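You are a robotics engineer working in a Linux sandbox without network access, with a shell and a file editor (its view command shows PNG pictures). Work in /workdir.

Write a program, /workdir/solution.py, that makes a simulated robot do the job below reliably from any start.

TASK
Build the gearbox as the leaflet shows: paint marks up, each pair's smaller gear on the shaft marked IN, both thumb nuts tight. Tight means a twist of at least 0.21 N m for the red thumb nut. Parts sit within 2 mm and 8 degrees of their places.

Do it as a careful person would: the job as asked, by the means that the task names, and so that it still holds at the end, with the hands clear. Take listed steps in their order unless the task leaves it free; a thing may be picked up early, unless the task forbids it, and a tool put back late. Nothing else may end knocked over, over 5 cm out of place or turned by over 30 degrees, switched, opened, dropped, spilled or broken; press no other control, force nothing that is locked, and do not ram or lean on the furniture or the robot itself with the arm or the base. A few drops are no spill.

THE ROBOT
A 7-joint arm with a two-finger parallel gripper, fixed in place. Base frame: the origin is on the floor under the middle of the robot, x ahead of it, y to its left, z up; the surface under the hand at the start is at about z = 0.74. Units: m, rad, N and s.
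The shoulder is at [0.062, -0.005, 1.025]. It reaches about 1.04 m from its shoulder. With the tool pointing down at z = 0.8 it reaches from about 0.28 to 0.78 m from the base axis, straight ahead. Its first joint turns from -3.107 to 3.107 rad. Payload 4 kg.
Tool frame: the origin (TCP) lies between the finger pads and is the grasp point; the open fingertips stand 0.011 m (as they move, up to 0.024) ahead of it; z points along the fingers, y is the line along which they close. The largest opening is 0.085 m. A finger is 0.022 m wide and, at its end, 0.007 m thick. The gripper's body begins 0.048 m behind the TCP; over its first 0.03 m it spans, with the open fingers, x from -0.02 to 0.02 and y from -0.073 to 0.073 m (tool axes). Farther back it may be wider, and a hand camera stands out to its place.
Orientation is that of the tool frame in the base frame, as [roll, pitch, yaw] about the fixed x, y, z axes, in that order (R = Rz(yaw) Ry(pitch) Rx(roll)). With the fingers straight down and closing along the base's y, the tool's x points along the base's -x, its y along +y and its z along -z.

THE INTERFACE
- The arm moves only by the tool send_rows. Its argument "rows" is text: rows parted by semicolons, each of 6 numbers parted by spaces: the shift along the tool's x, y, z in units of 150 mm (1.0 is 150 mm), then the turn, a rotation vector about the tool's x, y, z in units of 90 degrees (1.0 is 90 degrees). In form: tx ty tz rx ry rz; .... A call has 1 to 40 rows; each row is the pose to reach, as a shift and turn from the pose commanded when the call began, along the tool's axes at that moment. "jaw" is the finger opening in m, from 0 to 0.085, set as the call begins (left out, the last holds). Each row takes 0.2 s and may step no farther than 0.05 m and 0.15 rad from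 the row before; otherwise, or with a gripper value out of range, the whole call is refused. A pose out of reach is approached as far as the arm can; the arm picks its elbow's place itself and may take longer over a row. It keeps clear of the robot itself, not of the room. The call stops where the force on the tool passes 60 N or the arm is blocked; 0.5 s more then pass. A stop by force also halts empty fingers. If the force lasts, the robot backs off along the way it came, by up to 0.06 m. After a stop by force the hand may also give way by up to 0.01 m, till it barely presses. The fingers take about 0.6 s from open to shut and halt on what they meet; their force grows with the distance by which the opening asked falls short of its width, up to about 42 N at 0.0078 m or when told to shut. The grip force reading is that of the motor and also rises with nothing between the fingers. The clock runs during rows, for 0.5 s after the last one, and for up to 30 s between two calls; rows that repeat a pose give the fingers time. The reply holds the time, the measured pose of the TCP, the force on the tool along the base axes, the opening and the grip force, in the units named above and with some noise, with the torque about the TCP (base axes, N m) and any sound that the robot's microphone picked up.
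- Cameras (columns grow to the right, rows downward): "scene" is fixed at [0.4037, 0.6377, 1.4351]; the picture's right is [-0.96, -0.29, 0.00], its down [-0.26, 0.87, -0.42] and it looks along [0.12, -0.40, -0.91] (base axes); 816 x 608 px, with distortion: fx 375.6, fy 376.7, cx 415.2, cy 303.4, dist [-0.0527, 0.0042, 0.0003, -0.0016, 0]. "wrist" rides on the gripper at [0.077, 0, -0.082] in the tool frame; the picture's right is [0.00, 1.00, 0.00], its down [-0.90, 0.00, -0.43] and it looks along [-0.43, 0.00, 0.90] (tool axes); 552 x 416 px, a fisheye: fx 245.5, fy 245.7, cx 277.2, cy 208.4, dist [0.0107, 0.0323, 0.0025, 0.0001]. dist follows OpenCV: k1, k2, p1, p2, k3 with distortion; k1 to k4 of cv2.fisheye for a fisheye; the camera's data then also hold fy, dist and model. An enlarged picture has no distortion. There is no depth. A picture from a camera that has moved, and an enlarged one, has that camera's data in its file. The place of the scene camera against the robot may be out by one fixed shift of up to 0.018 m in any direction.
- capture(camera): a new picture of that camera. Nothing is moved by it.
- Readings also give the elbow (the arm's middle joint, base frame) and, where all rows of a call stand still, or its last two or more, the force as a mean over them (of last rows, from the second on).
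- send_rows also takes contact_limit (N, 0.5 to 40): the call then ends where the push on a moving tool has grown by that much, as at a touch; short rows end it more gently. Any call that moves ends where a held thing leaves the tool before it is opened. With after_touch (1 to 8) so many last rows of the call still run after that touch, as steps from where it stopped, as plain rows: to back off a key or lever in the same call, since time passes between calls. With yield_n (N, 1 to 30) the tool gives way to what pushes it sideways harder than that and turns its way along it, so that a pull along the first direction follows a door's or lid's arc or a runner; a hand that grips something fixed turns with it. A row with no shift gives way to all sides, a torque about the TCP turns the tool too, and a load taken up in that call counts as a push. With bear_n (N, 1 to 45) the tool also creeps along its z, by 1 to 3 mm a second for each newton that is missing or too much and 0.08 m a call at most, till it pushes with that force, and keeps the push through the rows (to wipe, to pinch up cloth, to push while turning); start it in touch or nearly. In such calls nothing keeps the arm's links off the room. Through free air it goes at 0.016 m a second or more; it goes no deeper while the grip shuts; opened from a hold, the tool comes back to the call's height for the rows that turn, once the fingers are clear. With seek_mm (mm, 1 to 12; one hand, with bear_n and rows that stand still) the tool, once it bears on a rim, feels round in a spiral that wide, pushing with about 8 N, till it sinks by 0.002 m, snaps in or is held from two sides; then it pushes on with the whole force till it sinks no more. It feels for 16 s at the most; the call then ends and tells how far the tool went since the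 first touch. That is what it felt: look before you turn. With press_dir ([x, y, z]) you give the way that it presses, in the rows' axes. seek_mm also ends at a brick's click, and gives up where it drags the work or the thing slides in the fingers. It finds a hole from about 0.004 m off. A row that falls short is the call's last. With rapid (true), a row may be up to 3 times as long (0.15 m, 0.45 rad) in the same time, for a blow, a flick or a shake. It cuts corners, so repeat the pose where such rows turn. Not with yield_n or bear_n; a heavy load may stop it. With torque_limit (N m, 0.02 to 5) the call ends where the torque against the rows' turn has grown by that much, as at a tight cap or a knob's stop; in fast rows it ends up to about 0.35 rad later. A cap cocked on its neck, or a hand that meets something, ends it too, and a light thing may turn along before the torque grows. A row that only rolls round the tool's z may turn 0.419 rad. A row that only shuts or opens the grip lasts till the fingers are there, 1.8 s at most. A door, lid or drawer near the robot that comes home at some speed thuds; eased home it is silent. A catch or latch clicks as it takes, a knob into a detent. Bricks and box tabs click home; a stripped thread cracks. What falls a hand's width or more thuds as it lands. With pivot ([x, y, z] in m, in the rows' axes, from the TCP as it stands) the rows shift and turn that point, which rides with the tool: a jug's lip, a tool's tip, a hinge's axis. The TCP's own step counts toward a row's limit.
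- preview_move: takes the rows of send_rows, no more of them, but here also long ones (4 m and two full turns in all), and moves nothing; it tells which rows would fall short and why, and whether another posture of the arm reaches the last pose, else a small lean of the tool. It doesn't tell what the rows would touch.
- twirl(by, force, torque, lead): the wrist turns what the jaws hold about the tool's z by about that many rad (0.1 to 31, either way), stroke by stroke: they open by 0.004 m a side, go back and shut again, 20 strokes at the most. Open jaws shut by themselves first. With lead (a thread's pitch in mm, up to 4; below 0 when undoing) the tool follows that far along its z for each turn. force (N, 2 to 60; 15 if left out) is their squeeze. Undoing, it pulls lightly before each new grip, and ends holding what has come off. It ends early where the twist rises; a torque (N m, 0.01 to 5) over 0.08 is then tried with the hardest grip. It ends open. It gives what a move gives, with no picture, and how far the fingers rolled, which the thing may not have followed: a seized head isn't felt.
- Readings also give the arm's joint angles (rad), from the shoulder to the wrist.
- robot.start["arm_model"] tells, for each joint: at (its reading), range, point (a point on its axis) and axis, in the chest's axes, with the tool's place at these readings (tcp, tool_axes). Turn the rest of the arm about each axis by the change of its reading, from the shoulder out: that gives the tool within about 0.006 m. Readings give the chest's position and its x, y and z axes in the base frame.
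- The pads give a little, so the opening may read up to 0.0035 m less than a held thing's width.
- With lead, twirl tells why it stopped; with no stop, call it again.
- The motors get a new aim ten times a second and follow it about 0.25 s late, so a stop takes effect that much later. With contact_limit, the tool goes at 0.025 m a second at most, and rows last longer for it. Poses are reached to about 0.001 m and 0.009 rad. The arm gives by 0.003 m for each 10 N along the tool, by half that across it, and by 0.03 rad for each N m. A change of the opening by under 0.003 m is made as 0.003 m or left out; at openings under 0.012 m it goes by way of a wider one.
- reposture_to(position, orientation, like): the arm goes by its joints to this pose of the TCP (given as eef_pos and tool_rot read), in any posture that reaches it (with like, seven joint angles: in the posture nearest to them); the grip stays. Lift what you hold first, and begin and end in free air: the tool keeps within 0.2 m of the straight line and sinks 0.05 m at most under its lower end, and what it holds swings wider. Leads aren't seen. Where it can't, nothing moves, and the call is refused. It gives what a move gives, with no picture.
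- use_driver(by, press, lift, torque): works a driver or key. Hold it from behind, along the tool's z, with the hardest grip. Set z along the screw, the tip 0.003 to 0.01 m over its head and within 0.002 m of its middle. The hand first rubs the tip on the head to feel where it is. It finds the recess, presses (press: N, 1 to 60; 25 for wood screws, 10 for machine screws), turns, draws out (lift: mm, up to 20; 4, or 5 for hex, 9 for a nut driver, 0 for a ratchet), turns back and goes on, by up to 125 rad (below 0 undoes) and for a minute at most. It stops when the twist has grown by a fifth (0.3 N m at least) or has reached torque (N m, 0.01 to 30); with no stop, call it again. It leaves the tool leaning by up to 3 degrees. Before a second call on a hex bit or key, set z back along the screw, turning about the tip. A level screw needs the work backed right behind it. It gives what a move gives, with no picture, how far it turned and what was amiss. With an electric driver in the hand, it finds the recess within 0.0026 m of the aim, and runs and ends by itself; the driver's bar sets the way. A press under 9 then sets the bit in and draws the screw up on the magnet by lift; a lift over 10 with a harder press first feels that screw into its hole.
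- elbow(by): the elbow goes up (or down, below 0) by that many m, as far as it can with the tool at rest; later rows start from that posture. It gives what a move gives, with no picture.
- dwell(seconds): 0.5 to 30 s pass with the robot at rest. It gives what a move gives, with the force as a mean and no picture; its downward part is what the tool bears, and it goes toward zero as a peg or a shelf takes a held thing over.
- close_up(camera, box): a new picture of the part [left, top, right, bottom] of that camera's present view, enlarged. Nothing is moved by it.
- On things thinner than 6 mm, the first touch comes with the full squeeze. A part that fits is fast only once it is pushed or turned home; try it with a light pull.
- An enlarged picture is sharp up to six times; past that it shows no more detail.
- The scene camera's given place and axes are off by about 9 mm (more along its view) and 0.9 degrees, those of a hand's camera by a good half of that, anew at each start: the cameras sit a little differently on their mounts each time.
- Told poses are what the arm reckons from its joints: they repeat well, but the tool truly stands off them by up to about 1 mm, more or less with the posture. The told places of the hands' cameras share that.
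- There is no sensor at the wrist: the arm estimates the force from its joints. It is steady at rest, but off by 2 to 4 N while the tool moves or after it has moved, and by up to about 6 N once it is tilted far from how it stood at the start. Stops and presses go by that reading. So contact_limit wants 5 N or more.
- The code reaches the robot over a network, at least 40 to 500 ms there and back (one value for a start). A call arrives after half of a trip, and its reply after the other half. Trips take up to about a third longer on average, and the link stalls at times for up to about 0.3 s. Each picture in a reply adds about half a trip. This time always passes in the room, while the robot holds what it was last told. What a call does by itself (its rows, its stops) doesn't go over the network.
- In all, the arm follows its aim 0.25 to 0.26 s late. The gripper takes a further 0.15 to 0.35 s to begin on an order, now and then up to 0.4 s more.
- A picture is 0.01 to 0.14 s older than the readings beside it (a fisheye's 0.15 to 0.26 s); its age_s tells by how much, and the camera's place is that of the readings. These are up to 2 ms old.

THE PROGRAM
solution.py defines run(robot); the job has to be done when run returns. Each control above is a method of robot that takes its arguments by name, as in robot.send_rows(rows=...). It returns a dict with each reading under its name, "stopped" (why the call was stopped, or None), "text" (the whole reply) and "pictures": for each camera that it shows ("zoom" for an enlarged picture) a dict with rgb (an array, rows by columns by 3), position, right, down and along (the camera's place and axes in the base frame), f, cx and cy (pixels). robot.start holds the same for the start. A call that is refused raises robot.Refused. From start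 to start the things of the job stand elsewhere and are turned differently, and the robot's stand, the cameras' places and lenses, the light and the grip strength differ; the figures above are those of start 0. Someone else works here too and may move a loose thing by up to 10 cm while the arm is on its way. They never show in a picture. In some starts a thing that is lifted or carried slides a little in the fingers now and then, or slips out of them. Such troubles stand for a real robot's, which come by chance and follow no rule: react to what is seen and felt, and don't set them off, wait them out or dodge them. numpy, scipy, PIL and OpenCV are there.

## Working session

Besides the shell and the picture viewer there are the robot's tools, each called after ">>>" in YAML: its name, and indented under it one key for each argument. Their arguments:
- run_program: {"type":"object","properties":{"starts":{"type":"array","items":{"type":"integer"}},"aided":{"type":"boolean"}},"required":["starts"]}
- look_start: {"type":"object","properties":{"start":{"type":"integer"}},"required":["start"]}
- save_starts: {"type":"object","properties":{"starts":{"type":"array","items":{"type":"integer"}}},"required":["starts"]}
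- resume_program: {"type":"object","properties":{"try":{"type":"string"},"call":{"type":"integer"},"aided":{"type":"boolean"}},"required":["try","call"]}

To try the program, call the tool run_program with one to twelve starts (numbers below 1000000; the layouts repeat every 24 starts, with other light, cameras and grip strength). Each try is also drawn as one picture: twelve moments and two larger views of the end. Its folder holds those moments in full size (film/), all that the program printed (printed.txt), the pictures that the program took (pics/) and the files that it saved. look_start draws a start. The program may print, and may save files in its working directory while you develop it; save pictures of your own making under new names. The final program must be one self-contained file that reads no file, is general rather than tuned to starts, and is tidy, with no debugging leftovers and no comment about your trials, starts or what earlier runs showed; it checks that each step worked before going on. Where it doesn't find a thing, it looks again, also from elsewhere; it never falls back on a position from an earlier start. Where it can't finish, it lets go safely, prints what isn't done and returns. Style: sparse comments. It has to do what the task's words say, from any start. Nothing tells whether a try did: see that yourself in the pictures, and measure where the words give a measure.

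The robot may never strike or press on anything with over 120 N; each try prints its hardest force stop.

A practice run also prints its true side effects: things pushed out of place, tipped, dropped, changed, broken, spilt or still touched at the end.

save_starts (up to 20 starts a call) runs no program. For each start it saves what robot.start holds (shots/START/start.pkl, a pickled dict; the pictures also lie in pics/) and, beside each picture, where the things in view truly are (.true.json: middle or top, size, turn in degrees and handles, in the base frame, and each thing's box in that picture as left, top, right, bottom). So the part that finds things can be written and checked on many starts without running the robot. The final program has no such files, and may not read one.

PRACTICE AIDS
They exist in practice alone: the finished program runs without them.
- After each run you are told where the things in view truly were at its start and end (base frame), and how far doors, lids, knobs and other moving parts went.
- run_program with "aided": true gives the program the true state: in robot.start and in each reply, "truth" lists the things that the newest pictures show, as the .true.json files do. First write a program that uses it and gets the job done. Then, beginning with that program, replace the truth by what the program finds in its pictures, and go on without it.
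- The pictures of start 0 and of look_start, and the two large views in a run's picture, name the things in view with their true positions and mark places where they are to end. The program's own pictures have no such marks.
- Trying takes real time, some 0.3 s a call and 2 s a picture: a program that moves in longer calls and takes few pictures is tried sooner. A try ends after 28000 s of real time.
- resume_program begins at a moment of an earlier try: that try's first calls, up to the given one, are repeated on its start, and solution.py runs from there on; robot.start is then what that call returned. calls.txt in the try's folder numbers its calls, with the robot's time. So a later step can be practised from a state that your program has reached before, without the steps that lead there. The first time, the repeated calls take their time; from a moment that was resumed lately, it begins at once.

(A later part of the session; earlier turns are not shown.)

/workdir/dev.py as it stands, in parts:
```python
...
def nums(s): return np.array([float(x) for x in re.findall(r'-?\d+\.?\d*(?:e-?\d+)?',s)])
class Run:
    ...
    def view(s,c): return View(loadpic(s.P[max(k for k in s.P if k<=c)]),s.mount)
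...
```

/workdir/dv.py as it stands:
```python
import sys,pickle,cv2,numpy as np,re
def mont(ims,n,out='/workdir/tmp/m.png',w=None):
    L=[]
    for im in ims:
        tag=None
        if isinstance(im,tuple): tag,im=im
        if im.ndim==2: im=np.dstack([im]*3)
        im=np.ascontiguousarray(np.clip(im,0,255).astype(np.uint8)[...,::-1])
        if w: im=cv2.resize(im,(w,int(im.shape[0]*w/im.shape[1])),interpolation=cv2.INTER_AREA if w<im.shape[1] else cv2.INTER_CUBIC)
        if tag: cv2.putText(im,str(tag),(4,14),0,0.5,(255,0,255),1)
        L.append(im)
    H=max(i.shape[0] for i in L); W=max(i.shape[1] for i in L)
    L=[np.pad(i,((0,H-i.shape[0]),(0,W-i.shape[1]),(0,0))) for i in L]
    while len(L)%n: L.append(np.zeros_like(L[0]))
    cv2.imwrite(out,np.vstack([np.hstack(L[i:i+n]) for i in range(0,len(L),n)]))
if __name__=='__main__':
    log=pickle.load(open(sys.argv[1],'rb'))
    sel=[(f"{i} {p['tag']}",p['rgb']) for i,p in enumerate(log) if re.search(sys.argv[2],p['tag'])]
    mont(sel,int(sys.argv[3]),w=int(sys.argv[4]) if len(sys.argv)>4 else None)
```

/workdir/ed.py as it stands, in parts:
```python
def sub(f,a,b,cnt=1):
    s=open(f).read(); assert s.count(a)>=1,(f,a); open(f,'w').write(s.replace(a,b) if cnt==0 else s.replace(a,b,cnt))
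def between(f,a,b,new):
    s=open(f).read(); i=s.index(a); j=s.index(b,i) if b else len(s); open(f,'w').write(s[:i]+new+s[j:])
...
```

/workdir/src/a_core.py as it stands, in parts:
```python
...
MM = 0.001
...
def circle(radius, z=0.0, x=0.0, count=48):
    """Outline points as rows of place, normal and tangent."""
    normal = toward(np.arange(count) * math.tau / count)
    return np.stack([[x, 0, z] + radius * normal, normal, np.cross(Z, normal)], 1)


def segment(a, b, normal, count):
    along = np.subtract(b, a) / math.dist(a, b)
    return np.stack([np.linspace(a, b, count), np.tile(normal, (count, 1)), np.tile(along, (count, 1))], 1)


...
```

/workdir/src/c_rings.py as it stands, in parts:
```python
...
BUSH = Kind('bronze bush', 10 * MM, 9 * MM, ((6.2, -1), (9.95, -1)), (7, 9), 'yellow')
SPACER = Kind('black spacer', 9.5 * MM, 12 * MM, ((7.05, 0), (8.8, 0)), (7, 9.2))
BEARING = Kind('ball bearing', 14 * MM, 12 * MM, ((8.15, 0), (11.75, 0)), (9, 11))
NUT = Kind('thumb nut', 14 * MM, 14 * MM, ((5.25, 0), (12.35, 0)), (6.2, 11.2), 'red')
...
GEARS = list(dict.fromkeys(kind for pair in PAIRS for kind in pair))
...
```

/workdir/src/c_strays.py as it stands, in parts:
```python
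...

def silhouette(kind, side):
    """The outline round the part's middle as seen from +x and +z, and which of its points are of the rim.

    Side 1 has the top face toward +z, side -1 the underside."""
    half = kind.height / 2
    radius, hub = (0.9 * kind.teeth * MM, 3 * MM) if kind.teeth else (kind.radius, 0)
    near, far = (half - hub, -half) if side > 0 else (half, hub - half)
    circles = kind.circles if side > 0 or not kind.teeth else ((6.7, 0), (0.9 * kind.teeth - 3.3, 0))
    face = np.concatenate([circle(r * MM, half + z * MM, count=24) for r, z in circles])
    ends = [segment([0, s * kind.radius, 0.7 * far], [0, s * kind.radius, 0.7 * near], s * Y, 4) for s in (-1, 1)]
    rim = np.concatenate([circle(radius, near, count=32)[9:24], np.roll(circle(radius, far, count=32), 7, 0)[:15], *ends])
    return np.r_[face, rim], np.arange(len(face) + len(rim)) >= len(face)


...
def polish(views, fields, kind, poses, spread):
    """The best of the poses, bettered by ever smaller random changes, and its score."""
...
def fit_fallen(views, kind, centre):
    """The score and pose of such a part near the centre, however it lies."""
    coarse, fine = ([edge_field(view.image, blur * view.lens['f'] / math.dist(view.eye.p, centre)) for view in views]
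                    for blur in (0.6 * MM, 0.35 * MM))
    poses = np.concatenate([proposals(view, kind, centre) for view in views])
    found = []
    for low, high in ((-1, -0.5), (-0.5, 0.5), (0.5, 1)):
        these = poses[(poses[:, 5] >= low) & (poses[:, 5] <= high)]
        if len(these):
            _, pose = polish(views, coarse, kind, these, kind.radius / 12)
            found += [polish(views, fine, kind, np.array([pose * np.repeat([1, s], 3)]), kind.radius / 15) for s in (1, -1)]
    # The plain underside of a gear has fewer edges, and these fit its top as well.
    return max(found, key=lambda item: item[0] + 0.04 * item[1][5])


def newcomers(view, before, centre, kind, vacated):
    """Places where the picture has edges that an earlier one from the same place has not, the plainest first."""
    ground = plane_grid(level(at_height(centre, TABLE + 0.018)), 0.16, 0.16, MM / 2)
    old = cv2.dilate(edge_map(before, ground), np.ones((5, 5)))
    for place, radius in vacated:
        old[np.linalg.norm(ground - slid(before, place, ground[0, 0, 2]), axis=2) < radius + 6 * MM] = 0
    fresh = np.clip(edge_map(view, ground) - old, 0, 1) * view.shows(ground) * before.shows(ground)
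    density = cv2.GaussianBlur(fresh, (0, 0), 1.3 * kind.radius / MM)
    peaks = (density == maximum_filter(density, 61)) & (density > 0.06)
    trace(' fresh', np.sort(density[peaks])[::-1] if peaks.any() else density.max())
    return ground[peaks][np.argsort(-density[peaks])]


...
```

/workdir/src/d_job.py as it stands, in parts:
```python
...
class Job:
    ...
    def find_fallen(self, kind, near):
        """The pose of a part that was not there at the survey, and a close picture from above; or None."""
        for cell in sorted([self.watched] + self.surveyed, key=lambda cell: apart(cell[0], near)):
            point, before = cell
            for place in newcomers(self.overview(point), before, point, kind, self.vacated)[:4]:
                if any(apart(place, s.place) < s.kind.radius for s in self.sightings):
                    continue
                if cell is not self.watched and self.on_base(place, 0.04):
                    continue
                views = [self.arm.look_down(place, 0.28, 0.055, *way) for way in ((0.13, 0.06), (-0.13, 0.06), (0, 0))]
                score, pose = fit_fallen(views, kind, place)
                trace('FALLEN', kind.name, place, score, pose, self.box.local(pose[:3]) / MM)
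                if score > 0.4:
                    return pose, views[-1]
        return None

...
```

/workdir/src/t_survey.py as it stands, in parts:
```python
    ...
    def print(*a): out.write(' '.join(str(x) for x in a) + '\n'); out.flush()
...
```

```bash
cd /workdir && sed -n '421,$p' src/d_job.py
```

```text
    # ------------------------------------------------------------ putting on

    def rod(self, x, z):
        return self.box([x, 0, z])

    def thread(self, kind, grip, x, low, force):
        """Lowers the held part onto a rod, as far as the palm allows, and lets go; tells whether it went on."""
        arm, top, width, yaw = self.arm, rod_top(x), 2 * kind.radius, self.facing(grip)
        for attempt, miss in enumerate(np.array([0, 0, 2, -2, 4, -4]) * MM):
            deepest = top + 0.012 - grip.inverse()(PALM)[:, 2].min()
            above, below = (level(self.rod(x + miss, z), yaw) @ grip.inverse() for z in (top + kind.height + 4 * MM, max(low, deepest)))
            entered = above.moved(-8 * MM * Z)
            if attempt:
                arm.line(above)
            elif not self.carry(above, grip(kind.hull), width, [above, entered]):
                return False
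            trace(' entered', (arm.pose.p - entered.p) / MM, arm.force)
            if attempt or arm.pose.p[2] < entered.p[2] + 2 * MM:
                arm.line(below, 4 * MM, contact_limit=force)
            part = self.box.local((arm.pose @ grip).p)
            trace(' lowered', (part - [x, 0, top]) / MM, (arm.pose.p - below.p) / MM, (arm.reply['stopped'] or '')[:50], arm.force)
            if not arm.holds(width):
                return False
            if top - part[2] + kind.height > (3.5 if kind is NUT else 11) * MM:
                self.let_go(width)
                return True
            arm.line(above.moved(4 * MM * Z))
            if attempt == 1:
                self.find_box_again()
                arm.over(level(self.rod(x, top + kind.height + 8 * MM), yaw) @ grip.inverse())
            if not arm.holds(width):
                return False
            view = arm.zoom((arm.pose @ grip).p, kind.radius + 8 * MM)
            held, share = fit_held(view, kind, view.tool @ grip)
            trace(' HELD', ((view.tool.inverse() @ held).p - grip.p) / MM, turn_of(grip.R.T @ view.tool.R.T @ held.R), share)
            grip = view.tool.inverse() @ held if share > 0.4 else grip
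        return False

    def excess(self, kind, x, seat):
        """How far the part on this rod stands over its seat, or None if it is not seen there."""
        for side in (0.7, -0.7, 1.3):
            heading = self.box.yaw + side
            place = self.rod(x, SHAFT_TOP + 0.05) + 0.025 * toward(heading)
            self.arm.over(Pose(place, pointing_down(heading)), place[2])
            view = self.arm.zoom(self.rod(x, seat + 4 * MM), kind.radius + 0.012)
            poses = [level(self.rod(x, seat + rise), heading) for rise in np.arange(-4, 16, 0.5) * MM]
            outline = kind.outline()
            outline = outline[outline[:, 1, 0] > -0.6]
            pose, score = clearest([view], [p for pose in poses for p in shifted(pose, 0.4 * MM, 0.4 * MM)], outline, 0.4 * MM)
            colour = typical(np.roll(band(view, pose, *kind.face), 12, 1)[:, :24])
            trace(' seat', kind.name, (self.box.local(pose.p) - [x, 0, seat]) / MM, score, colour)
            if score > 0.48 and (paint_of(colour) == kind.paint if kind.paint else colour.max() < 58):
                return self.box.local(pose.p)[2] - seat
        return None

    def put_on(self, kind, x, seat, clearance, force=14):
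        """Fetches a part and leaves it on the rod at x; gives how far its top stands over the seat."""
        arm, width = self.arm, 2 * kind.radius
        self.watch()
        for _ in range(12):
            grip = self.pick(kind)
            if not grip:
                trace('AGAIN', kind.name)
                continue
            threaded, excess = self.thread(kind, grip, x, seat + clearance, force), None
            if not threaded and arm.opening > width - 8.5 * MM:
                trace('STILL HELD', kind.name, arm.pose.p, arm.opening)
                self.set_down(kind, grip)
            place = arm.pose.p
            if not threaded:
                trace('LOST', kind.name, place, self.box.local(place) / MM, arm.opening)
                arm.rise(SAFE, jaw=width + 10 * MM)
            if apart(place, self.rod(x, 0)) < 0.05:
                excess = self.excess(kind, x, seat)
            if threaded and excess is None:
                self.find_box_again()
                excess = self.excess(kind, x, seat)
            if excess is not None:
                return excess
            self.recover(kind, place)
        raise Trouble(f'the {kind.name} could not be put on')

    def settle(self, kind, x, top, way):
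        """Rubs a part that hangs on its shaft from the side, so that it turns and drops."""
        arm = self.arm
        axes = pointing_down(self.box.yaw + math.pi / 2) @ turn(0.5 * Y)
        tool = fingertips_on(self.box([x, -max(0.75 * kind.radius, 9 * MM), top - (3 * MM if kind.teeth else 0)]), axes)
        trace('SETTLE', kind.name)
        arm.over(tool.nudged([0, 0, -0.03, 0, 0, 0]), jaw=0.0)
        arm.line(tool.moved(-2 * MM * Z), 2 * MM, contact_limit=6)
        arm.line(arm.aim.moved(self.box.R @ [5 * MM * way, 0, -MM]), MM)
        arm.line(tool.nudged([0, 0, -0.06, 0, 0, 0]))

    def stack(self, kind, x, seat, clearance):
        excess = self.put_on(kind, x, seat, clearance)
        for way in (1, -1, 1):
            if excess is not None and excess > 4.2 * MM:
                self.settle(kind, x, seat + excess, way)
                excess = self.excess(kind, x, seat)
        if excess is None or excess > 4.2 * MM:
            raise Trouble(f'the {kind.name} does not go down its shaft')

    def press_bearing(self, x):
        arm = self.arm
        self.put_on(BEARING, x, BEARING_TOP, PLATE_TOP + BEARING.height + MM - BEARING_TOP)
        for force in (20, 30, 40):
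            press = Pose(self.rod(x, BEARING_TOP + tip_length(0.018)), pointing_down(self.box.yaw))
            arm.over(press.moved(0.014 * Z), press.p[2] + 0.025, jaw=0.018)
            arm.line(press.moved(-0.012 * Z), 1.5 * MM, contact_limit=force)
            felt = arm.pose.p[2] - press.p[2]
            trace(' pressed', felt / MM, arm.force, arm.opening, (arm.reply['stopped'] or '')[:50])
            arm.line(press.moved(0.02 * Z))
            if felt < MM and self.excess(BEARING, x, BEARING_TOP) is not None:
                return
        raise Trouble('a ball bearing is not home')

    def tighten_nut(self, x):
        """Runs the nut down; it is tight when it sits low and the twist rises twice in a row."""
        arm, seat = self.arm, PLATE_TOP + NUT.height
        excess, stops = self.put_on(NUT, x, seat, 0, force=6), 0
        for _ in range(10):
            tool = ring_grasp(NUT, self.rod(x, seat + max(excess, 0)), self.box.yaw, 0)
            arm.over(tool.moved(0.015 * Z), tool.p[2] + 0.03, jaw=2 * NUT.radius + 10 * MM)
            arm.line(tool, 3 * MM, contact_limit=8)
            wrist = arm.reply['joint angles'][6]
            arm.special('twirl', by=22, lead=1.0, torque=0.3, force=20)
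            stops = stops + 1 if 'twist' in (arm.reply['stopped'] or '') else 0
            trace(' twirl', stops, arm.reply['fingers rolled'], (arm.pose.p - tool.p) / MM, arm.reply['joint angles'][6] - wrist)
            arm.roll(arm.reply['joint angles'][6] - wrist)
            excess = self.excess(NUT, x, seat)
            if excess is None:
                raise Trouble('a thumb nut is not on its stud')
            if stops >= 2 and excess < stops * MM:
                return
        raise Trouble('a thumb nut is not tight')

    # ------------------------------------------------------------ the bearing plate

    def locate_plate(self):
        for _ in range(4):
            self.search(lambda: self.plate[0] is not None)
            if self.plate[0] is None:
                break
            place, self.plate = self.plate[0].p, (None, 0.0)
            views = [self.arm.look_down(place, 0.32, 0.115, aside) for aside in (-0.07, 0.07)]
            plate, score = find_plate(views[1], place, 0.05)
            if score > 0.45:
                poses = [level(slid(views[1], plate.p, z), plate.yaw) for z in TABLE + np.arange(10, 40) * MM]
                plate, _ = clearest(views, poses, PLATE_HOLES[:80], MM)
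                plate, found = fit(views, plate, PLATE_OUTLINE, (4 * MM, 3 * MM, 2 * MM, MM), (0.02, 0.02, 0.02, 0.3, 0.3, 0.3))
                trace('plate', plate.p, turn_of(level(plate.p, plate.yaw).R.T @ plate.R), math.degrees(plate.yaw), score, share_of(found, plate))
                if share_of(found, plate) > 0.5:
                    self.plate = (plate, score)
                    return plate, views[1]
            self.scan(place)
        raise Trouble('the bearing plate was not found')

    def plate_grasps(self, view, plate):
        ground = plane_grid(plate.moved(-6 * MM * Z), 0.08, 0.05, MM / 2)
        edges, (x, y, _) = edge_map(view, ground), np.moveaxis(plate.local(ground), -1, 0)
        options, gearbox = [], self.gearbox_points()
        for end in (plate, plate.nudged([0, 0, 0, 0, 0, math.pi])):
            swing = abs(wrap(end.yaw - azimuth(end.p)))
            for along in np.arange(-50, 51, 10) * MM if swing < MAX_SWING else []:
                middle = plate.local(end(along * X))[0]
                clutter = edges[(np.abs(x - middle) < 0.014) & (np.abs(np.abs(y) - 0.033) < 7 * MM)].mean()
                clutter += sum(apart(end(along * X), place) < 0.015 for place in self.failed_grasps)
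                for lean, roll in product(np.arange(0, 0.8, 0.05), np.arange(-0.45, 0.46, 0.05)):
                    tool = plate_grasp(end, along, lean, roll)
                    if stretch(tool.p + 0.035 * Z, tool.R) < ARM_SPAN:
                        cost = 3 * clutter + 30 * abs(along) + lean + 5 * abs(roll) + 0.1 * swing + self.crowding(tool, 0.056, gearbox)
                        options.append((cost, end, (along, lean, roll)))
        return sorted(options, key=lambda option: option[0])

    def pick_plate(self):
        arm = self.arm
        plate, view = self.locate_plate()
        options = self.plate_grasps(view, plate)
        if not options:
            raise Trouble('the bearing plate is out of reach')
        cost, plate, (along, lean, roll) = options[0]
        trace('plate grasp', cost, along, lean, roll)
        tool = plate_grasp(plate, along, lean, roll)
        arm.over(tool.moved(0.035 * Z), jaw=0.056)
        view = arm.zoom(plate([[-0.035, 0, 0], [0.09, 0, 0]]), 0.02)
        plate, found = fit([view], plate, PLATE_OUTLINE, (2 * MM, MM), (0.01, 0.01, 0.0003, 0.001, 0.001, 0.05))
        trace(' refit', plate.p, share_of(found, plate))
        if share_of(found, plate) < 0.35 or not self.take(plate_grasp(plate, along, lean, roll), 2 * PLATE_HALF[1]):
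            self.failed_grasps.append(plate(along * X))
            return None
        self.plate = (None, 0.0)
        grip = arm.pose.inverse() @ plate
        return Pose(grip.p * [1, 0, 1], turn(-lean * Y) @ pointing_down(0))

    def plate_in_hand(self, grip):
        view = self.arm.zoom((self.arm.pose @ grip)([[-0.035, 0, 0], [0.1, 0, 0]]), 0.025)
        guess = view.tool @ grip
        poses = [guess.nudged([x, 0, z, 0, pitch, 0]) for x in np.arange(-12, 12.1, 0.8) * MM for z in np.arange(-6, 5, 2) * MM
                 for pitch in np.arange(-0.24, 0.25, 0.02)]
        plate, score = clearest([view], poses, PLATE_OUTLINE[::2], 0.8 * MM)
        plate, found = fit([view], plate, PLATE_OUTLINE, (2 * MM, MM, 0.7 * MM), (0.01, 0.01, 0.002, 0.005, 0.05, 0.05))
        new = view.tool.inverse() @ plate
        trace(' held', (new.p - grip.p) / MM, turn_of(grip.R.T @ new.R), score, share_of(found, plate))
        return new if share_of(found, plate) > 0.35 else grip

    def fit_plate(self, grip):
        """Lowers the held plate over the rods onto the pillars and lets go; tells whether it is there."""
        arm, width, yaw = self.arm, 2 * PLATE_HALF[1], self.facing(grip)
        for attempt, miss in enumerate(np.array([0, 0, 0, 1.5, -1.5]) * MM):
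            if attempt == 2:
                self.find_box_again()
            grip = self.plate_in_hand(grip) if attempt else grip
            home = level(self.rod(miss, PLATE_TOP), yaw)
            above = home.moved((SHAFT_TOP - PILLAR_TOP + 4 * MM) * Z) @ grip.inverse()
            if attempt:
                arm.over(above, above.p[2] + 5 * MM)
            elif not self.carry(above, grip(PLATE_HULL), width):
                return False
            arm.line(home.moved(-2 * MM * Z) @ grip.inverse(), 3 * MM, contact_limit=12)
            trace(' lowered', home.local((arm.pose @ grip).p) / MM, turn_of(home.R.T @ (arm.pose @ grip).R), (arm.reply['stopped'] or '')[:50], arm.force)
            if not arm.holds(width):
                return False
            if home.local((arm.pose @ grip).p)[2] < 6 * MM:
                self.let_go(width)
                return True
            arm.line(above.moved(5 * MM * Z), 0.01)
        self.put_back()
        return False

    def plate_excess(self):
        """How far each end of the plate stands over its pillar, or None if it is not seen on the rods."""
        home = level(self.rod(0, PLATE_TOP), self.box.yaw)
        self.arm.over(Pose(self.box([0.0, -0.045, SHAFT_TOP + 0.13]), pointing_down(self.box.yaw + 1.4)))
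        view = self.arm.zoom(home([[-0.1, 0, 0], [0.1, 0, 0]]), 0.02)
        poses = [home.nudged([0, 0, z, 0, pitch, 0]) for z in np.arange(0, 24) * MM for pitch in np.arange(-0.16, 0.17, 0.01)]
        plate, _ = clearest([view], poses, PLATE_OUTLINE[::2], MM)
        plate, found = fit([view], plate, PLATE_OUTLINE, (2 * MM, MM), (0.002, 0.002, 0.01, 0.05, 0.05, 0.01))
        trace(' plate seat', home.local(plate.p) / MM, turn_of(home.R.T @ plate.R), share_of(found, plate))
        return home.local(plate([[-PILLAR_X, 0, 0], [PILLAR_X, 0, 0]]))[:, 2] if share_of(found, plate) > 0.5 else None

    def mount_plate(self):
        arm = self.arm
        self.watch()
        for _ in range(8):
            grip = self.pick_plate()
            if grip:
                if self.fit_plate(grip):
                    break
                place = arm.pose.p
                trace('LOST plate', place, arm.opening)
                arm.rise(SAFE, jaw=0.056)
                if apart(place, self.box.p) < 0.07 and self.plate_excess() is not None:
                    break
                self.scan(place)
            trace('AGAIN plate')
        else:
            raise Trouble('the bearing plate could not be put on')
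        for _ in range(4):
            excess = self.plate_excess()
            if excess is None or excess.max() < 3 * MM:
                return
            press = fingertips_on(self.rod((-0.055, 0.055)[excess.argmax()], PLATE_TOP), pointing_down(self.box.yaw))
            arm.over(press.moved((excess.max() + 0.01) * Z), jaw=0.0)
            arm.line(press.moved(-3 * MM * Z), 2 * MM, contact_limit=12)
        raise Trouble('the bearing plate does not sit on its pillars')

    def survey(self):
        points = [self.box([x, y, 0]) for x, y in NEAR_CELLS]
        self.surveyed = [(point, self.scan(point)) for point in points]
        for s in self.sightings: trace('seen', s.kind.name, s.place, s.score, s.confirmed)
        trace('plate', self.plate[0] and self.plate[0].p, self.plate[1])

    def run(self):
        self.arm.unfold()
        if not (self.calibrate() or self.calibrate()):
            raise Trouble('the end plate could not be measured')
        self.survey()
        seat = FLOOR
        for first, second in [(BUSH, BUSH)] + PAIRS + [(SPACER, SPACER)]:
            seat += first.height
            self.stack(first, -SHAFT_X, seat, 2 * MM)
            self.built = seat
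            self.stack(second, SHAFT_X, seat, (10 if second.teeth else 2) * MM)
        self.mount_plate()
        self.built = PLATE_TOP
        for x in (-SHAFT_X, SHAFT_X):
            self.press_bearing(x)
        for x in (-PILLAR_X, PILLAR_X):
            self.tighten_nut(x)
        trace('DONE')


def run(robot):
    job = Job(robot)
    try:
        job.run()
    except (Trouble, robot.Refused) as trouble:
        print('Not done:', trouble)
        trace('TROUBLE', trouble)
        job.put_back()
    job.arm.rise(1.05)
```

```bash
cd /workdir && cat src/t_drop.py src/z_debug.py mk.sh ev.sh d8.py dev.py pc.py ed.py; ls; ls runs 2>/dev/null | tail -20
```

```text
import random
_rng = random.Random()
_send = Arm.send
_carry = Job.carry
DROP, LATE = 0.6, 0.6
def _faulty(self, goal, load, width, then=()):
    arm = self.arm
    if not then or _rng.random() > DROP:
        return _carry(self, goal, load, width, then)
    def send(poses, **o):
        arm.send = lambda *a, **k: _send(arm, *a, **k)
        n = len(poses)
        k = _rng.randint(n - 8, n - 4) if _rng.random() < LATE else _rng.randint(1, n - 8)
        k = max(k, 1)
        _send(arm, poses[:k])
        if not arm.holds(width): return False
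        trace('DROP at', k, n)
        _send(arm, poses[k:k + 2], jaw=min(0.085, width + 0.012))
        _send(arm, [arm.aim], jaw=width - 0.01)
        return False
    arm.send = send
    return _carry(self, goal, load, width, then)
Job.carry = _faulty
_ff = Job.find_fallen
def _find(self, kind, near):
    r = _ff(self, kind, near)
    T = self.arm.robot.capture(camera='wrist').get('truth', [])
    trace('TRUTH', [(t['centre'], t['tilt']) for t in T if all(w in t['name'] for w in kind.name.split())])
    return r
Job.find_fallen = _find
def _run(robot, _inner=_run):
    _rng.seed(round(robot.start['eef_pos'][0] * 1e4) + round(robot.start['pictures']['wrist']['f'] * 100))
    _inner(robot)


_out = open('out.txt', 'w')
_count = [0]
def trace(*a):
    def f(x):
        if isinstance(x, np.ndarray): return np.array2string(x, precision=4 if np.abs(x).max() < 1.5 else 1, suppress_small=True)
        if isinstance(x, (float, np.floating)): return f'{x:.4g}'
        return str(x)
    if a: _out.write(f'[{_count[0]}] ' + ' '.join(f(x) for x in a) + '\n'); _out.flush()
class _Proxy:
    def __init__(self, robot):
        self._r = robot
        self.start = robot.start
        if 'wrist' not in robot.start.get('pictures', {}) or 'eef_pos' not in robot.start:
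            self.start = dict(robot.dwell(seconds=0.5)); self.start['pictures'] = robot.capture(camera='wrist')['pictures']; _count[0] += 2
    def __getattr__(self, n):
        v = getattr(self._r, n)
        if n in ('start', 'Refused'): return v
        def call(**k):
            r = v(**k); _count[0] += 1
            if r.get('stopped') and not k.get('contact_limit'): trace('STOP', n, r['stopped'])
            q = r.get('joint angles')
            if q and (r['elbow'][2] < 0.95 or abs(q[2]) > 1.3 or abs(q[6]) > 3.0): trace('POSTURE', q, r['elbow'][2])
            t = r.get('text', '')
            for line in t.split('\n'):
                if 'sound' in line.lower() or 'heard' in line.lower(): trace('SOUND', line)
            return r
        return call
_run = run
def run(robot):
    _run(_Proxy(robot))
    trace('END')
#!/bin/bash
cd /workdir
if [ "$1" = final ]; then cat src/[a-m]_*.py | grep -v 'trace(' > solution.py; else cat src/[a-m]_*.py src/z_debug.py $1 > solution.py; fi
python3 -m py_compile solution.py
#!/bin/bash
for d in runs/$1*; do echo "== $d"; grep -E "STOP|LOST|AGAIN|SHOVE|SETTLE|TROUBLE|DONE|NOT SEEN|not there|SOUND|box again|STRAY|UNFOLD|POSTURE|HELD|FALLEN|TRUTH|DROP|set down|fallen grasp|shoved|fresh" $d/out.txt | grep -v twirl | sed 's/; the commanded pose.*//' | cut -c1-170; done
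from dev import *
import time
K={k.name:k for k in GEARS+[BUSH,SPACER,BEARING,NUT]}
def sets(runs):
    for d in runs:
        r=Run(d)
        for l in r.lines:
            m=re.match(r'\[(\d+)\] SET (.*) \| (.*)',l)
            if m:
                v=nums(m[3]); c=int(m[1]); yield d,c,K[m[2].replace(' marked','')],v[:3],v[3],v[4:7],[r.view(k) for k in (c-4,c-2,c)],r
if __name__=='__main__':
  for d,c,k,p,tilt,point,views,r in sets(sys.argv[1:]):
    t=time.time(); F=fit_fallen(views,k,at_height(p+np.random.uniform(-.008,.008,3),TABLE+.018)); t=time.time()-t
    s=lambda f:f'{f[0]:.2f} d{np.round((f[1][:3]-p)/MM).astype(int)} t{math.degrees(math.acos(f[1][5])):.0f}'
    print(c,k.name,tilt,'|',' | '.join(s(f) for f in F[:4]),f'{t:.1f}s')
import glob,pickle,sys,json,os
for f in sorted(glob.glob('/workdir/src/[a-m]_*.py')): exec(compile(open(f).read(),f,'exec'))
from dv import mont
np.set_printoptions(precision=4,suppress=True,linewidth=160)
def dots(view,P,im=None,col=(255,0,0),r=0):
    im=view.image.astype(np.uint8).copy() if im is None else im
    for u,v in view.pixels(np.atleast_2d(P)):
        if 0<=u<im.shape[1]-1 and 0<=v<im.shape[0]-1: cv2.circle(im,(int(round(u)),int(round(v))),r,col,-1)
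    return im
def loadpic(f):
    f=f[:-4] if f.endswith('.png') else f
    p=json.load(open(f+'.json')); p['rgb']=cv2.imread(f+'.png')[...,::-1].copy(); return p
def loadlog(d):
    log=pickle.load(open(f'/workdir/runs/{d}/log.pkl','rb'))
    c=[p for p in log if p['tag']=='cal_result'][0]
    return log,c['mount'],Pose(c['p'],c['R'])
def truth_of(s):
    s=s%24
    T=json.load(open(f'/workdir/shots/{s}/pics/000_scene.true.json'))['things']
    for t in json.load(open(f'/workdir/shots/{s}/pics/000_wrist.true.json'))['things']:
        if not any(apart(t['centre'],u['centre'])<.005 for u in T): T.append(t)
    return T
def trace(*a): print(*a)
import re
from pc import pics as _pics
def nums(s): return np.array([float(x) for x in re.findall(r'-?\d+\.?\d*(?:e-?\d+)?',s)])
class Run:
    def __init__(s,d):
        s.d=d; s.P=_pics(d); s.lines=open(f'/workdir/runs/{d}/out.txt').read().split('\n')
        m=[l for l in s.lines if '] mount' in l][-1]; v=nums(m.split('mount')[1]); s.mount=v[:6]; s.box=level(v[6:9],math.radians(v[9]))
    def view(s,c): return View(loadpic(s.P[max(k for k in s.P if k<=c)]),s.mount)
    def grasps(s):
        K={k.name:k for k in GEARS+[BUSH,SPACER,BEARING,NUT]}
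        for l in s.lines:
            m=re.match(r'\[(\d+)\] grasp ([a-z ]+) \[(.*?)\]',l)
            if m: yield int(m[1]),K[m[2]],nums(m[3])
# pc.py run ncols width call call ... : pictures by call number
import sys,cv2,glob
from dv import mont
def pics(d):
    fs=sorted(glob.glob(f'/workdir/runs/{d}/pics/*.png'),key=lambda f:int(f.split('/')[-1].split('_')[0]))
    calls=[int(l.split()[0]) for l in open(f'/workdir/runs/{d}/calls.txt') if l.split()[-1] in('close_up','capture')]
    import re
    last=int(open(f'/workdir/runs/{d}/calls.txt').read().strip().split('\n')[-1].split()[0])
    off=last-int(re.findall(r'^\[(\d+)\]',open(f'/workdir/runs/{d}/out.txt').read(),re.M)[-1])
    off=off if off>12 else 0
    return {c-off:f for c,f in zip(calls[::-1],fs[::-1]) if c>off}
if __name__=='__main__':
    ims=[]
    for a in sys.argv[3:]:
        if 'start' in a: P=pics(a); continue
        if '-' in a: lo,hi=map(int,a.split('-')); cs=[c for c in sorted(P) if lo<=c<=hi]
        else: cs=[max(c for c in P if c<=int(a))]
        ims+=[(c,cv2.imread(P[c])[...,::-1]) for c in cs]
    mont(ims,int(sys.argv[1]),w=int(sys.argv[2]))
def sub(f,a,b,cnt=1):
    s=open(f).read(); assert s.count(a)>=1,(f,a); open(f,'w').write(s.replace(a,b) if cnt==0 else s.replace(a,b,cnt))
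def between(f,a,b,new):
    s=open(f).read(); i=s.index(a); j=s.index(b,i) if b else len(s); open(f,'w').write(s[:i]+new+s[j:])
A='src/a_core.py'; B='src/b_gearbox.py'; C='src/c_rings.py'; D='src/d_job.py'
__pycache__
d1.py
d2.py
d3.py
d4.py
d5.py
d6.py
d7.py
d8.py
dev.py
dv.py
e1.py
ed.py
ev.sh
geo0.py
geo1.py
geo2.py
geo3.py
lib0.py
mk.sh
mont.py
pc.py
pics
pv.py
runs
shots
solution.py
src
start0
tmp
vis0.py
018_start28
018_start30
019_start28
019_start30
020_start0
020_start5
021_start0
021_start5
022_start10
022_start11
022_start8
022_start9
023_start11
024_start11
025_start11
025_start28
026_start5
027_start0
028_start10
028_start13
```

```bash
cd /workdir && grep -E "FALLEN|TRUTH|fresh|set down" runs/028_start10/out.txt runs/028_start13/out.txt | sed 's/runs.028_//; s/out.txt://' | cut -c1-190 | tail -120
```

```text
start10/[210] TRUTH [([0.298, 0.418, 0.755], 13)]
start10/[216]  set down 0.1897 [ 0.3666  0.3039 -1.4645] 0.0531 [0.072, 0.833, -0.646, 1.92, 0.51, 0.576, 1.239] stopped in row 10: the force on the tool changed by as much as was asked; the
start10/[220]  fresh [0.3372]
start10/[226] FALLEN large yellow gear [0.3927 0.2536 0.758 ] 0.6513 [ 0.3954  0.2552  0.7483 -0.008  -0.0331  0.9994] [  -0.5 -129.8   -4.9]
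start10/[227] TRUTH [([0.397, 0.255, 0.746], 0)]
start10/[241]  fresh [0.3074]
start10/[247] FALLEN large yellow gear [0.4226 0.2821 0.758 ] 0.668 [ 0.4222  0.2796  0.7473 -0.0083  0.0049  1.    ] [  5.9 -94.2  -5.9]
start10/[248] TRUTH [([0.423, 0.279, 0.746], 0)]
start10/[260]  fresh [0.3094]
start10/[266] FALLEN large yellow gear [0.4196 0.2826 0.758 ] 0.6745 [ 0.418   0.2788  0.7471  0.0056 -0.0175  0.9998] [  3.  -97.4  -6.1]
start10/[267] TRUTH [([0.419, 0.279, 0.746], 0)]
start10/[287]  fresh [0.2982]
start10/[293] FALLEN large yellow gear [0.3951 0.2706 0.758 ] 0.6678 [ 0.3929  0.2667  0.7476 -0.0032 -0.0051  1.    ] [  -9.6 -122.2   -5.6]
start10/[294] TRUTH [([0.394, 0.267, 0.746], 0)]
start10/[308]  fresh [0.2961]
start10/[314] FALLEN large yellow gear [0.3971 0.2716 0.758 ] 0.6634 [ 0.3949  0.267   0.7475 -0.0058  0.0109  0.9999] [  -8.2 -120.8   -5.7]
start10/[315] TRUTH [([0.396, 0.267, 0.746], 0)]
start10/[375]  fresh [0.3572]
start10/[377]  fresh [0.2907]
start10/[383] FALLEN small blue gear [0.3221 0.3651 0.758 ] 0.6303 [ 0.3195  0.3656  0.7478  0.0127 -0.0188  0.9997] [-127.9  -88.3   -5.5]
start10/[384] TRUTH [([0.321, 0.366, 0.746], 0)]
start10/[420]  fresh [0.2748]
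start10/[426] FALLEN large blue gear [0.4101 0.3076 0.758 ] 0.5954 [ 0.4118  0.3069  0.7543 -0.1268 -0.1721  0.9769] [-19.  -78.8   1.1]
start10/[427] TRUTH [([0.413, 0.307, 0.752], 18)]
start10/[433]  set down 0.3848 [-0.5007  0.0206 -0.8556] 0.046 [-0.113, 0.93, -0.773, 1.871, 0.379, 0.635, 1.461] stopped in row 10: the force on the tool changed by as much as was asked; th
start10/[437]  fresh [0.4114 0.0601]
start10/[446] FALLEN large blue gear [0.3927 0.2526 0.758 ] 0.657 [ 0.3955  0.2532  0.7481  0.0083 -0.0307  0.9995] [   0.7 -131.4   -5.1]
start10/[447] TRUTH [([0.397, 0.254, 0.746], 0)]
start10/[461]  fresh [0.37]
start10/[467] FALLEN large blue gear [0.4166 0.2686 0.758 ] 0.6673 [ 0.4154  0.2654  0.7473 -0.0038 -0.0047  1.    ] [   9.1 -109.7   -6. ]
start10/[468] TRUTH [([0.417, 0.266, 0.746], 0)]
start10/[482]  fresh [0.3726]
start10/[488] FALLEN large blue gear [0.4321 0.2851 0.758 ] 0.6644 [ 0.4331  0.2832  0.7473 -0.0411  0.002   0.9992] [ 12.4 -84.7  -5.9]
start10/[489] TRUTH [([0.434, 0.283, 0.746], 0)]
start10/[510]  fresh [0.3852]
start10/[516] FALLEN large blue gear [0.6226 0.3881 0.758 ] 0.6611 [ 0.6255  0.3926  0.747  -0.0339 -0.0325  0.9989] [ 98.6 119.1  -6.2]
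start10/[517] TRUTH [([0.627, 0.392, 0.746], 0)]
start10/[565]  fresh [0.3018]
start10/[571] FALLEN white gear [0.4366 0.2731 0.758 ] 0.6307 [ 0.4372  0.2692  0.7471  0.034  -0.0129  0.9993] [ 24.  -93.3  -6.1]
start10/[572] TRUTH [([0.438, 0.269, 0.746], 0), ([0.46, 0.37, 0.827], 0)]
start10/[592]  fresh [0.2287]
start10/[598] FALLEN white gear [0.5156 0.2891 0.758 ] 0.6218 [ 0.5111  0.2829  0.7712 -0.0286 -0.0024 -0.9996] [ 74.4 -37.6  18. ]
start10/[599] TRUTH [([0.512, 0.283, 0.77], 180), ([0.46, 0.37, 0.827], 0)]
start10/[605]  set down -2.13 [-0.3804  0.2846  0.9696] 0.0428 [1.454, 0.955, 0.52, 1.777, 0.295, 0.813, 0.915] stopped in row 10: the force on the tool changed by as much as was asked; the 
start10/[609]  fresh [0.1864 0.1468]
start10/[618] FALLEN white gear [0.3987 0.2526 0.758 ] 0.3348 [ 0.3982  0.2498  0.7625  0.6213 -0.7835 -0.012 ] [   4.9 -132.5    9.3]
start10/[620]  fresh [0.2061 0.0606]
start10/[626] FALLEN white gear [0.3966 0.2526 0.758 ] 0.3381 [ 0.3987  0.2503  0.7633  0.6167 -0.7867 -0.0288] [   5.1 -131.7   10. ]
start10/[632] FALLEN white gear [0.4486 0.3036 0.758 ] 0.4349 [0.4523 0.312  0.7568 0.5329 0.8077 0.2523] [ 10.  -50.2   3.5]
start10/[633] TRUTH [([0.4, 0.25, 0.761], 90), ([0.46, 0.37, 0.827], 0)]
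start10/[639]  fresh [0.1981]
start10/[648] FALLEN white gear [0.3951 0.2526 0.758 ] 0.3282 [ 0.3982  0.2493  0.7638  0.6052 -0.7959  0.0193] [   5.2 -132.9   10.5]
start10/[650]  fresh [0.2883 0.2553]
start10/[652]  fresh [0.1857 0.1418]
start10/[658] FALLEN white gear [0.3987 0.2531 0.758 ] 0.3262 [ 0.3975  0.2521  0.7611 -0.6133  0.7896  0.0181] [   2.9 -131.     7.9]
start10/[660]  fresh [0.2741 0.0921]
start10/[662]  fresh 0.04089
start10/[664]  fresh 0.004373
start10/[666]  fresh 0.006774
start10/[668]  fresh 0.02319
start10/[670]  fresh 0.00388
start10/[672]  fresh 0.004258
start10/[674]  fresh 0.02152
start10/[676]  fresh 0.004375
start10/[678]  fresh 0.005245
start10/[680]  fresh 0.01035
start10/[681] TRUTH [([0.4, 0.25, 0.761], 90), ([0.46, 0.37, 0.827], 0)]
start13/[65]  fresh [0.4459]
start13/[71] FALLEN bronze bush [0.4289 0.1621 0.758 ] 0.7214 [0.4256 0.1578 0.748  0.0892 0.0346 0.9954] [  15.8 -176.8   -6.1]
start13/[72] TRUTH [([0.597, 0.067, 0.748], 0), ([0.426, 0.158, 0.744], 0)]
start13/[92]  fresh [0.3924]
start13/[98] FALLEN bronze bush [0.5309 0.2736 0.758 ] 0.7737 [0.5314 0.2742 0.7697 0.0316 0.0213 0.9993] [  1.  -20.3  15.7]
start13/[99] TRUTH [([0.597, 0.067, 0.748], 0), ([0.532, 0.275, 0.768], 180)]
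start13/[105]  set down 0.9368 [ 0.3 -0.2 -2.7] 0.0189 [-0.654, 1.496, -1.182, 1.583, 0.443, 1.009, 1.67] None
start13/[112]  fresh [0.4551]
start13/[118] FALLEN bronze bush [0.4454 0.1979 0.758 ] 0.7446 [0.4494 0.1998 0.7476 0.0859 0.0217 0.9961] [   0.7 -131.    -6.5]
start13/[119] TRUTH [([0.597, 0.067, 0.748], 0), ([0.45, 0.201, 0.744], 180)]
start13/[133]  fresh [0.464]
start13/[139] FALLEN bronze bush [0.4714 0.2261 0.758 ] 0.7347 [ 0.468   0.2233  0.7463  0.1092 -0.0425  0.9931] [  -4.1 -101.4   -7.8]
start13/[140] TRUTH [([0.597, 0.067, 0.748], 0), ([0.469, 0.224, 0.744], 180)]
start13/[154]  fresh [0.4585]
start13/[160] FALLEN bronze bush [0.4749 0.2396 0.758 ] 0.7619 [0.4721 0.2371 0.7467 0.093  0.0353 0.995 ] [-11.5 -89.   -7.4]
start13/[161] TRUTH [([0.597, 0.067, 0.748], 0), ([0.473, 0.238, 0.744], 180)]
start13/[181]  fresh [0.3729]
start13/[187] FALLEN bronze bush [0.4229 0.2236 0.758 ] 0.7456 [0.4194 0.2214 0.7469 0.1244 0.02   0.992 ] [ -35.4 -138.6   -7.2]
start13/[188] TRUTH [([0.597, 0.067, 0.748], 0), ([0.42, 0.222, 0.744], 180)]
start13/[234]  fresh [0.4969]
start13/[240] FALLEN bronze bush [0.4929 0.1796 0.758 ] 0.7581 [ 0.492   0.1747  0.7459  0.0829 -0.0423  0.9957] [  48.  -116.4   -8.2]
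start13/[241] TRUTH [([0.492, 0.175, 0.744], 180), ([0.532, 0.303, 0.768], 180)]
start13/[255]  fresh [0.5097]
start13/[261] FALLEN bronze bush [0.4989 0.1881 0.758 ] 0.7418 [ 0.4983  0.1836  0.7466  0.0824 -0.0373  0.9959] [  45.6 -105.8   -7.5]
start13/[262] TRUTH [([0.499, 0.184, 0.744], 180), ([0.532, 0.303, 0.768], 180)]
start13/[282]  fresh [0.4892]
start13/[288] FALLEN bronze bush [0.4979 0.2211 0.758 ] 0.7738 [ 0.4976  0.2185  0.7465  0.082  -0.0069  0.9966] [ 19.4 -82.8  -7.6]
start13/[289] TRUTH [([0.498, 0.219, 0.744], 180), ([0.532, 0.303, 0.768], 180)]
start13/[345]  fresh [0.4224]
start13/[351] FALLEN small yellow gear [0.4199 0.2976 0.758 ] 0.7175 [ 0.4179  0.2971  0.7483 -0.0465 -0.0362  0.9983] [-92.4 -88.8  -5.8]
start13/[352] TRUTH [([0.418, 0.298, 0.746], 0)]
start13/[372]  fresh [0.2858]
start13/[378] FALLEN small yellow gear [0.5134 0.2886 0.758 ] 0.621 [ 0.5092  0.2828  0.7721  0.0924 -0.0113 -0.9957] [-20.4 -30.9  18. ]
start13/[379] TRUTH [([0.509, 0.284, 0.77], 180)]
start13/[385]  set down -2.394 [ 0.3 -0.3 -2. ] 0.0317 [1.101, 0.939, 0.262, 1.707, 0.538, 0.916, 0.714] None
start13/[389]  fresh [0.308]
start13/[395] FALLEN small yellow gear [0.4454 0.1954 0.758 ] 0.375 [ 0.4453  0.1945  0.7599  0.4464 -0.8942  0.0347] [   1.9 -137.6    5.8]
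start13/[397]  fresh [0.2911]
start13/[406] FALLEN small yellow gear [0.4449 0.1961 0.758 ] 0.3733 [ 0.4449  0.194   0.7574  0.467  -0.8843 -0.0022] [   1.9 -138.2    3.3]
start13/[408]  fresh [0.3248]
start13/[410]  fresh 0.003914
start13/[412]  fresh [0.2995]
start13/[414]  fresh 0.003301
start13/[416]  fresh 0.001087
start13/[418]  fresh 0.009349
start13/[420]  fresh 0.002851
start13/[422]  fresh 0.001205
start13/[424]  fresh [0.0825]
start13/[430] FALLEN small yellow gear [0.1462 0.4573 0.758 ] 0.2668 [ 0.1298  0.474   0.749   0.7435  0.6652 -0.0691] [-417.2 -182.5   -5.1]
start13/[432]  fresh 0.01806
start13/[434]  fresh 0.001463
start13/[436]  fresh 0.007124
start13/[437] TRUTH [([0.446, 0.196, 0.756], 90)]
```

```bash
cd /workdir && cat > d9.py <<'EOF'
from dev import *
import time
K={k.name:k for k in GEARS+[BUSH,SPACER,BEARING,NUT]}
def cases(runs):
    for d in runs:
        r=Run(d)
        for i,l in enumerate(r.lines):
            m=re.match(r'\[(\d+)\] FALLEN ([a-z ]+) \[(.*?)\] (\S+) \[(.*?)\]',l)
            if m:
                c=int(m[1]); cs=[k for k in sorted(r.P) if k<=c][-3:]
                yield d,c,K[m[2]],nums(m[3]),float(m[4]),nums(m[5]),[r.view(k) for k in cs]
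if __name__=='__main__':
  lim=float(sys.argv[1])
  for d,c,k,place,s0,p0,views in cases(sys.argv[2:]):
    if s0>lim and p0[5]>0.99: continue
    s,p=fit_fallen(views,k,place)
    print(d[-7:],c,k.name,f'{s0:.2f}->{s:.2f}',np.round((p[:3]-p0[:3])/MM,1),p0[3:].round(2),p[3:].round(2))
EOF
python3 d9.py 0.6 028_start10 028_start13; python3 pc.py 3 420 028_start13 391-395 028_start10 614-618
```

```text
start10 209 large yellow gear 0.61->0.61 [-0. -0. -0.] [-0.16  0.11  0.98] [-0.16  0.11  0.98]
start10 426 large blue gear 0.60->0.60 [-0.1  0.   0.2] [-0.13 -0.17  0.98] [-0.13 -0.2   0.97]
start10 598 white gear 0.62->0.62 [0.3 0.1 0.3] [-0.03 -0.   -1.  ] [-0.01 -0.01 -1.  ]
start10 618 white gear 0.33->0.33 [-1.3  3.1 -3.6] [ 0.62 -0.78 -0.01] [-0.6  0.8 -0. ]
start10 626 white gear 0.34->0.35 [ 0.  -0.2  0.4] [ 0.62 -0.79 -0.03] [ 0.61 -0.79 -0.01]
start10 632 white gear 0.43->0.44 [ 0.1 -0.5  0.1] [0.53 0.81 0.25] [0.55 0.8  0.25]
start10 648 white gear 0.33->0.34 [0.2 0.1 0.2] [ 0.61 -0.8   0.02] [ 0.6  -0.8   0.03]
start10 658 white gear 0.33->0.31 [0.1 0.5 0.2] [-0.61  0.79  0.02] [-0.63  0.77  0.  ]
start13 378 small yellow gear 0.62->0.62 [-0.   0.   0.4] [ 0.09 -0.01 -1.  ] [ 0.08  0.01 -1.  ]
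start13 395 small yellow gear 0.38->0.34 [-1.2  2.6 -2.8] [ 0.45 -0.89  0.03] [-0.48  0.88 -0.01]
start13 406 small yellow gear 0.37->0.37 [ 0.2  0.1 -0.3] [ 0.47 -0.88 -0.  ] [ 0.46 -0.89 -0.01]
start13 430 small yellow gear 0.27->0.27 [-0.1 -0.5  2.3] [ 0.74  0.67 -0.07] [ 0.71  0.7  -0.1 ]
```

View /workdir/tmp/m.png

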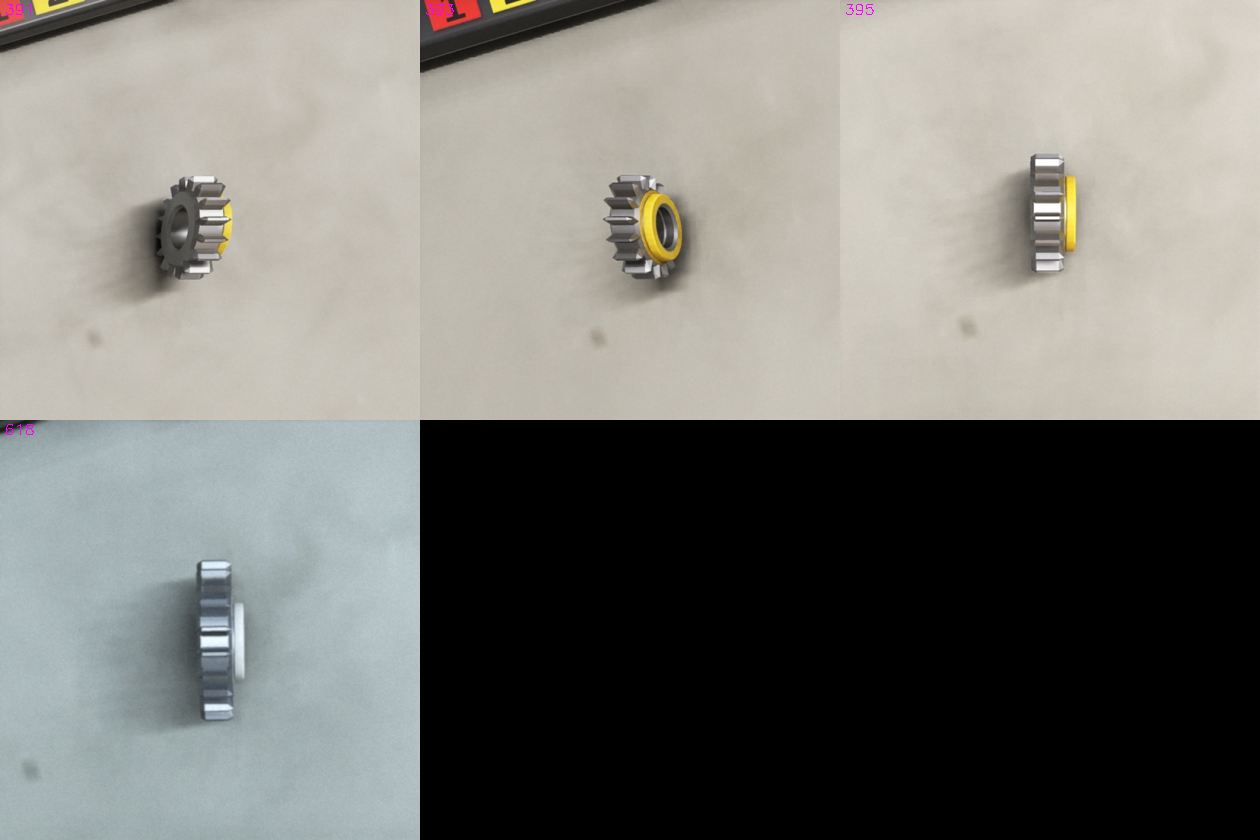

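```bash
cd /workdir && cat > tmp/p.py <<'EOF'
from ed import *
S='src/c_strays.py'
between(S,"    ends = [segment","    return np.r_[face, rim]","""    lines = [segment([0, s * kind.radius, 0.7 * far], [0, s * kind.radius, 0.7 * near], s * Y, 4) for s in (-1, 1)]
    if kind.teeth:
        teeth = circle(radius, (near + far) / 2, count=48)[np.r_[-9:10]]
        lines += [teeth[:, [0, 2, 2]] * [[1], [1], [0]] + [0 * Z, 0 * Z, Z], circle(HUB, side * half, count=32)[np.r_[-5:6]]]
    rim = np.concatenate([circle(radius, near, count=32)[9:24], circle(radius, far, count=32)[np.r_[-7:8]], *lines])
""")
sub(S,"def silhouette","HUB = 10 * MM\n\n\ndef silhouette")
sub(S,"""            found += [polish(views, fine, kind, np.array([pose * np.repeat([1, s], 3)]), kind.radius / 15) for s in (1, -1)]""",
"""            flipped = np.r_[pose[:3] - 3 * MM * pose[3:] * (abs(pose[5]) < 0.5 and kind.teeth > 0), -pose[3:]]
            found += [polish(views, fine, kind, np.array([start]), kind.radius / 15) for start in (pose, flipped)]""")
EOF
PYTHONPATH=. python3 tmp/p.py; python3 d9.py 0.6 028_start10 028_start13
```

```text
start10 209 large yellow gear 0.61->0.62 [-0.1  0.2  0. ] [-0.16  0.11  0.98] [-0.15  0.11  0.98]
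start10 426 large blue gear 0.60->0.63 [-0.1  0.3  0.2] [-0.13 -0.17  0.98] [-0.15 -0.26  0.95]
start10 598 white gear 0.62->0.61 [ 0.5 -0.1 -0.1] [-0.03 -0.   -1.  ] [ 0.02 -0.02 -1.  ]
start10 618 white gear 0.33->0.39 [ 0.  -0.2 -0.4] [ 0.62 -0.78 -0.01] [ 0.62 -0.78  0.  ]
start10 626 white gear 0.34->0.39 [ 0.2 -0.4  0.5] [ 0.62 -0.79 -0.03] [ 0.63 -0.77 -0.04]
start10 632 white gear 0.43->0.39 [  0.7   3.7 -11.8] [0.53 0.81 0.25] [0.55 0.79 0.27]
start10 648 white gear 0.33->0.39 [ 0.3  0.5 -1.6] [ 0.61 -0.8   0.02] [ 0.6  -0.8  -0.03]
start10 658 white gear 0.33->0.40 [ 1.3 -2.3  2.2] [-0.61  0.79  0.02] [ 0.62 -0.79 -0.01]
start13 378 small yellow gear 0.62->0.61 [-0.2  0.1  0.1] [ 0.09 -0.01 -1.  ] [ 0.06 -0.02 -1.  ]
start13 395 small yellow gear 0.38->0.47 [-0.1  0.1 -1. ] [ 0.45 -0.89  0.03] [ 0.44 -0.9   0.01]
start13 406 small yellow gear 0.37->0.47 [0.7 0.7 1.6] [ 0.47 -0.88 -0.  ] [ 0.44 -0.9   0.04]
start13 430 small yellow gear 0.27->0.19 [-1.8  7.9 -1.7] [ 0.74  0.67 -0.07] [ 0.07 -0.19  0.98]
```

```bash
cd /workdir && cat > tmp/p.py <<'EOF'
from ed import *
S='src/c_strays.py'
sub(S,"    return ground[peaks][np.argsort(-density[peaks])]","    return sorted(zip(density[peaks], ground[peaks]), key=lambda peak: -peak[0])")
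sub(S,'"""Places where the picture has edges that an earlier one from the same place has not, the plainest first."""','"""Where the picture has edges that an earlier one from the same place has not, as density and place, the densest first."""')
sub(D,"for place in newcomers(","for density, place in newcomers(")
sub(D,"                if score > 0.4:\n                    return pose, views[-1]","                if score + min(density, 0.2) > 0.52:\n                    return pose, views[-1]")
sub('d8.py',"' | '.join(s(f) for f in F[:4])","s(F)")
EOF
PYTHONPATH=. python3 tmp/p.py; python3 d8.py 026_start5 027_start0 | grep -v fresh
```

```text
47 bronze bush 0.0 | 0.83 d[ 0 -1  1] t5 2.7s
53 bronze bush 90.0 | 0.70 d[0 0 1] t89 2.7s
59 small yellow gear 0.0 | 0.75 d[ 0 -1  0] t3 4.7s
65 large yellow gear 180.0 | 0.72 d[0 0 1] t179 4.6s
71 small green gear 90.0 | 0.58 d[ 0 -1 -1] t88 4.9s
77 large blue gear 22.0 | 0.66 d[ 0 -1  1] t24 4.7s
83 white gear 180.0 | 0.63 d[ 1 -1  0] t176 4.8s
89 black spacer 0.0 | 0.69 d[ 0 -1  0] t2 2.9s
47 bronze bush 0.0 | 0.83 d[-1 -1  1] t4 2.8s
53 small yellow gear 0.0 | 0.73 d[-1  0  0] t2 5.1s
59 large blue gear 19.0 | 0.62 d[-1  0 -1] t18 4.8s
65 white gear 180.0 | 0.71 d[ 0 -1  0] t177 4.9s
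71 black spacer 0.0 | 0.79 d[-1 -1  1] t3 3.0s
77 black spacer 90.0 | 0.81 d[-1 -1 -1] t92 3.1s
```

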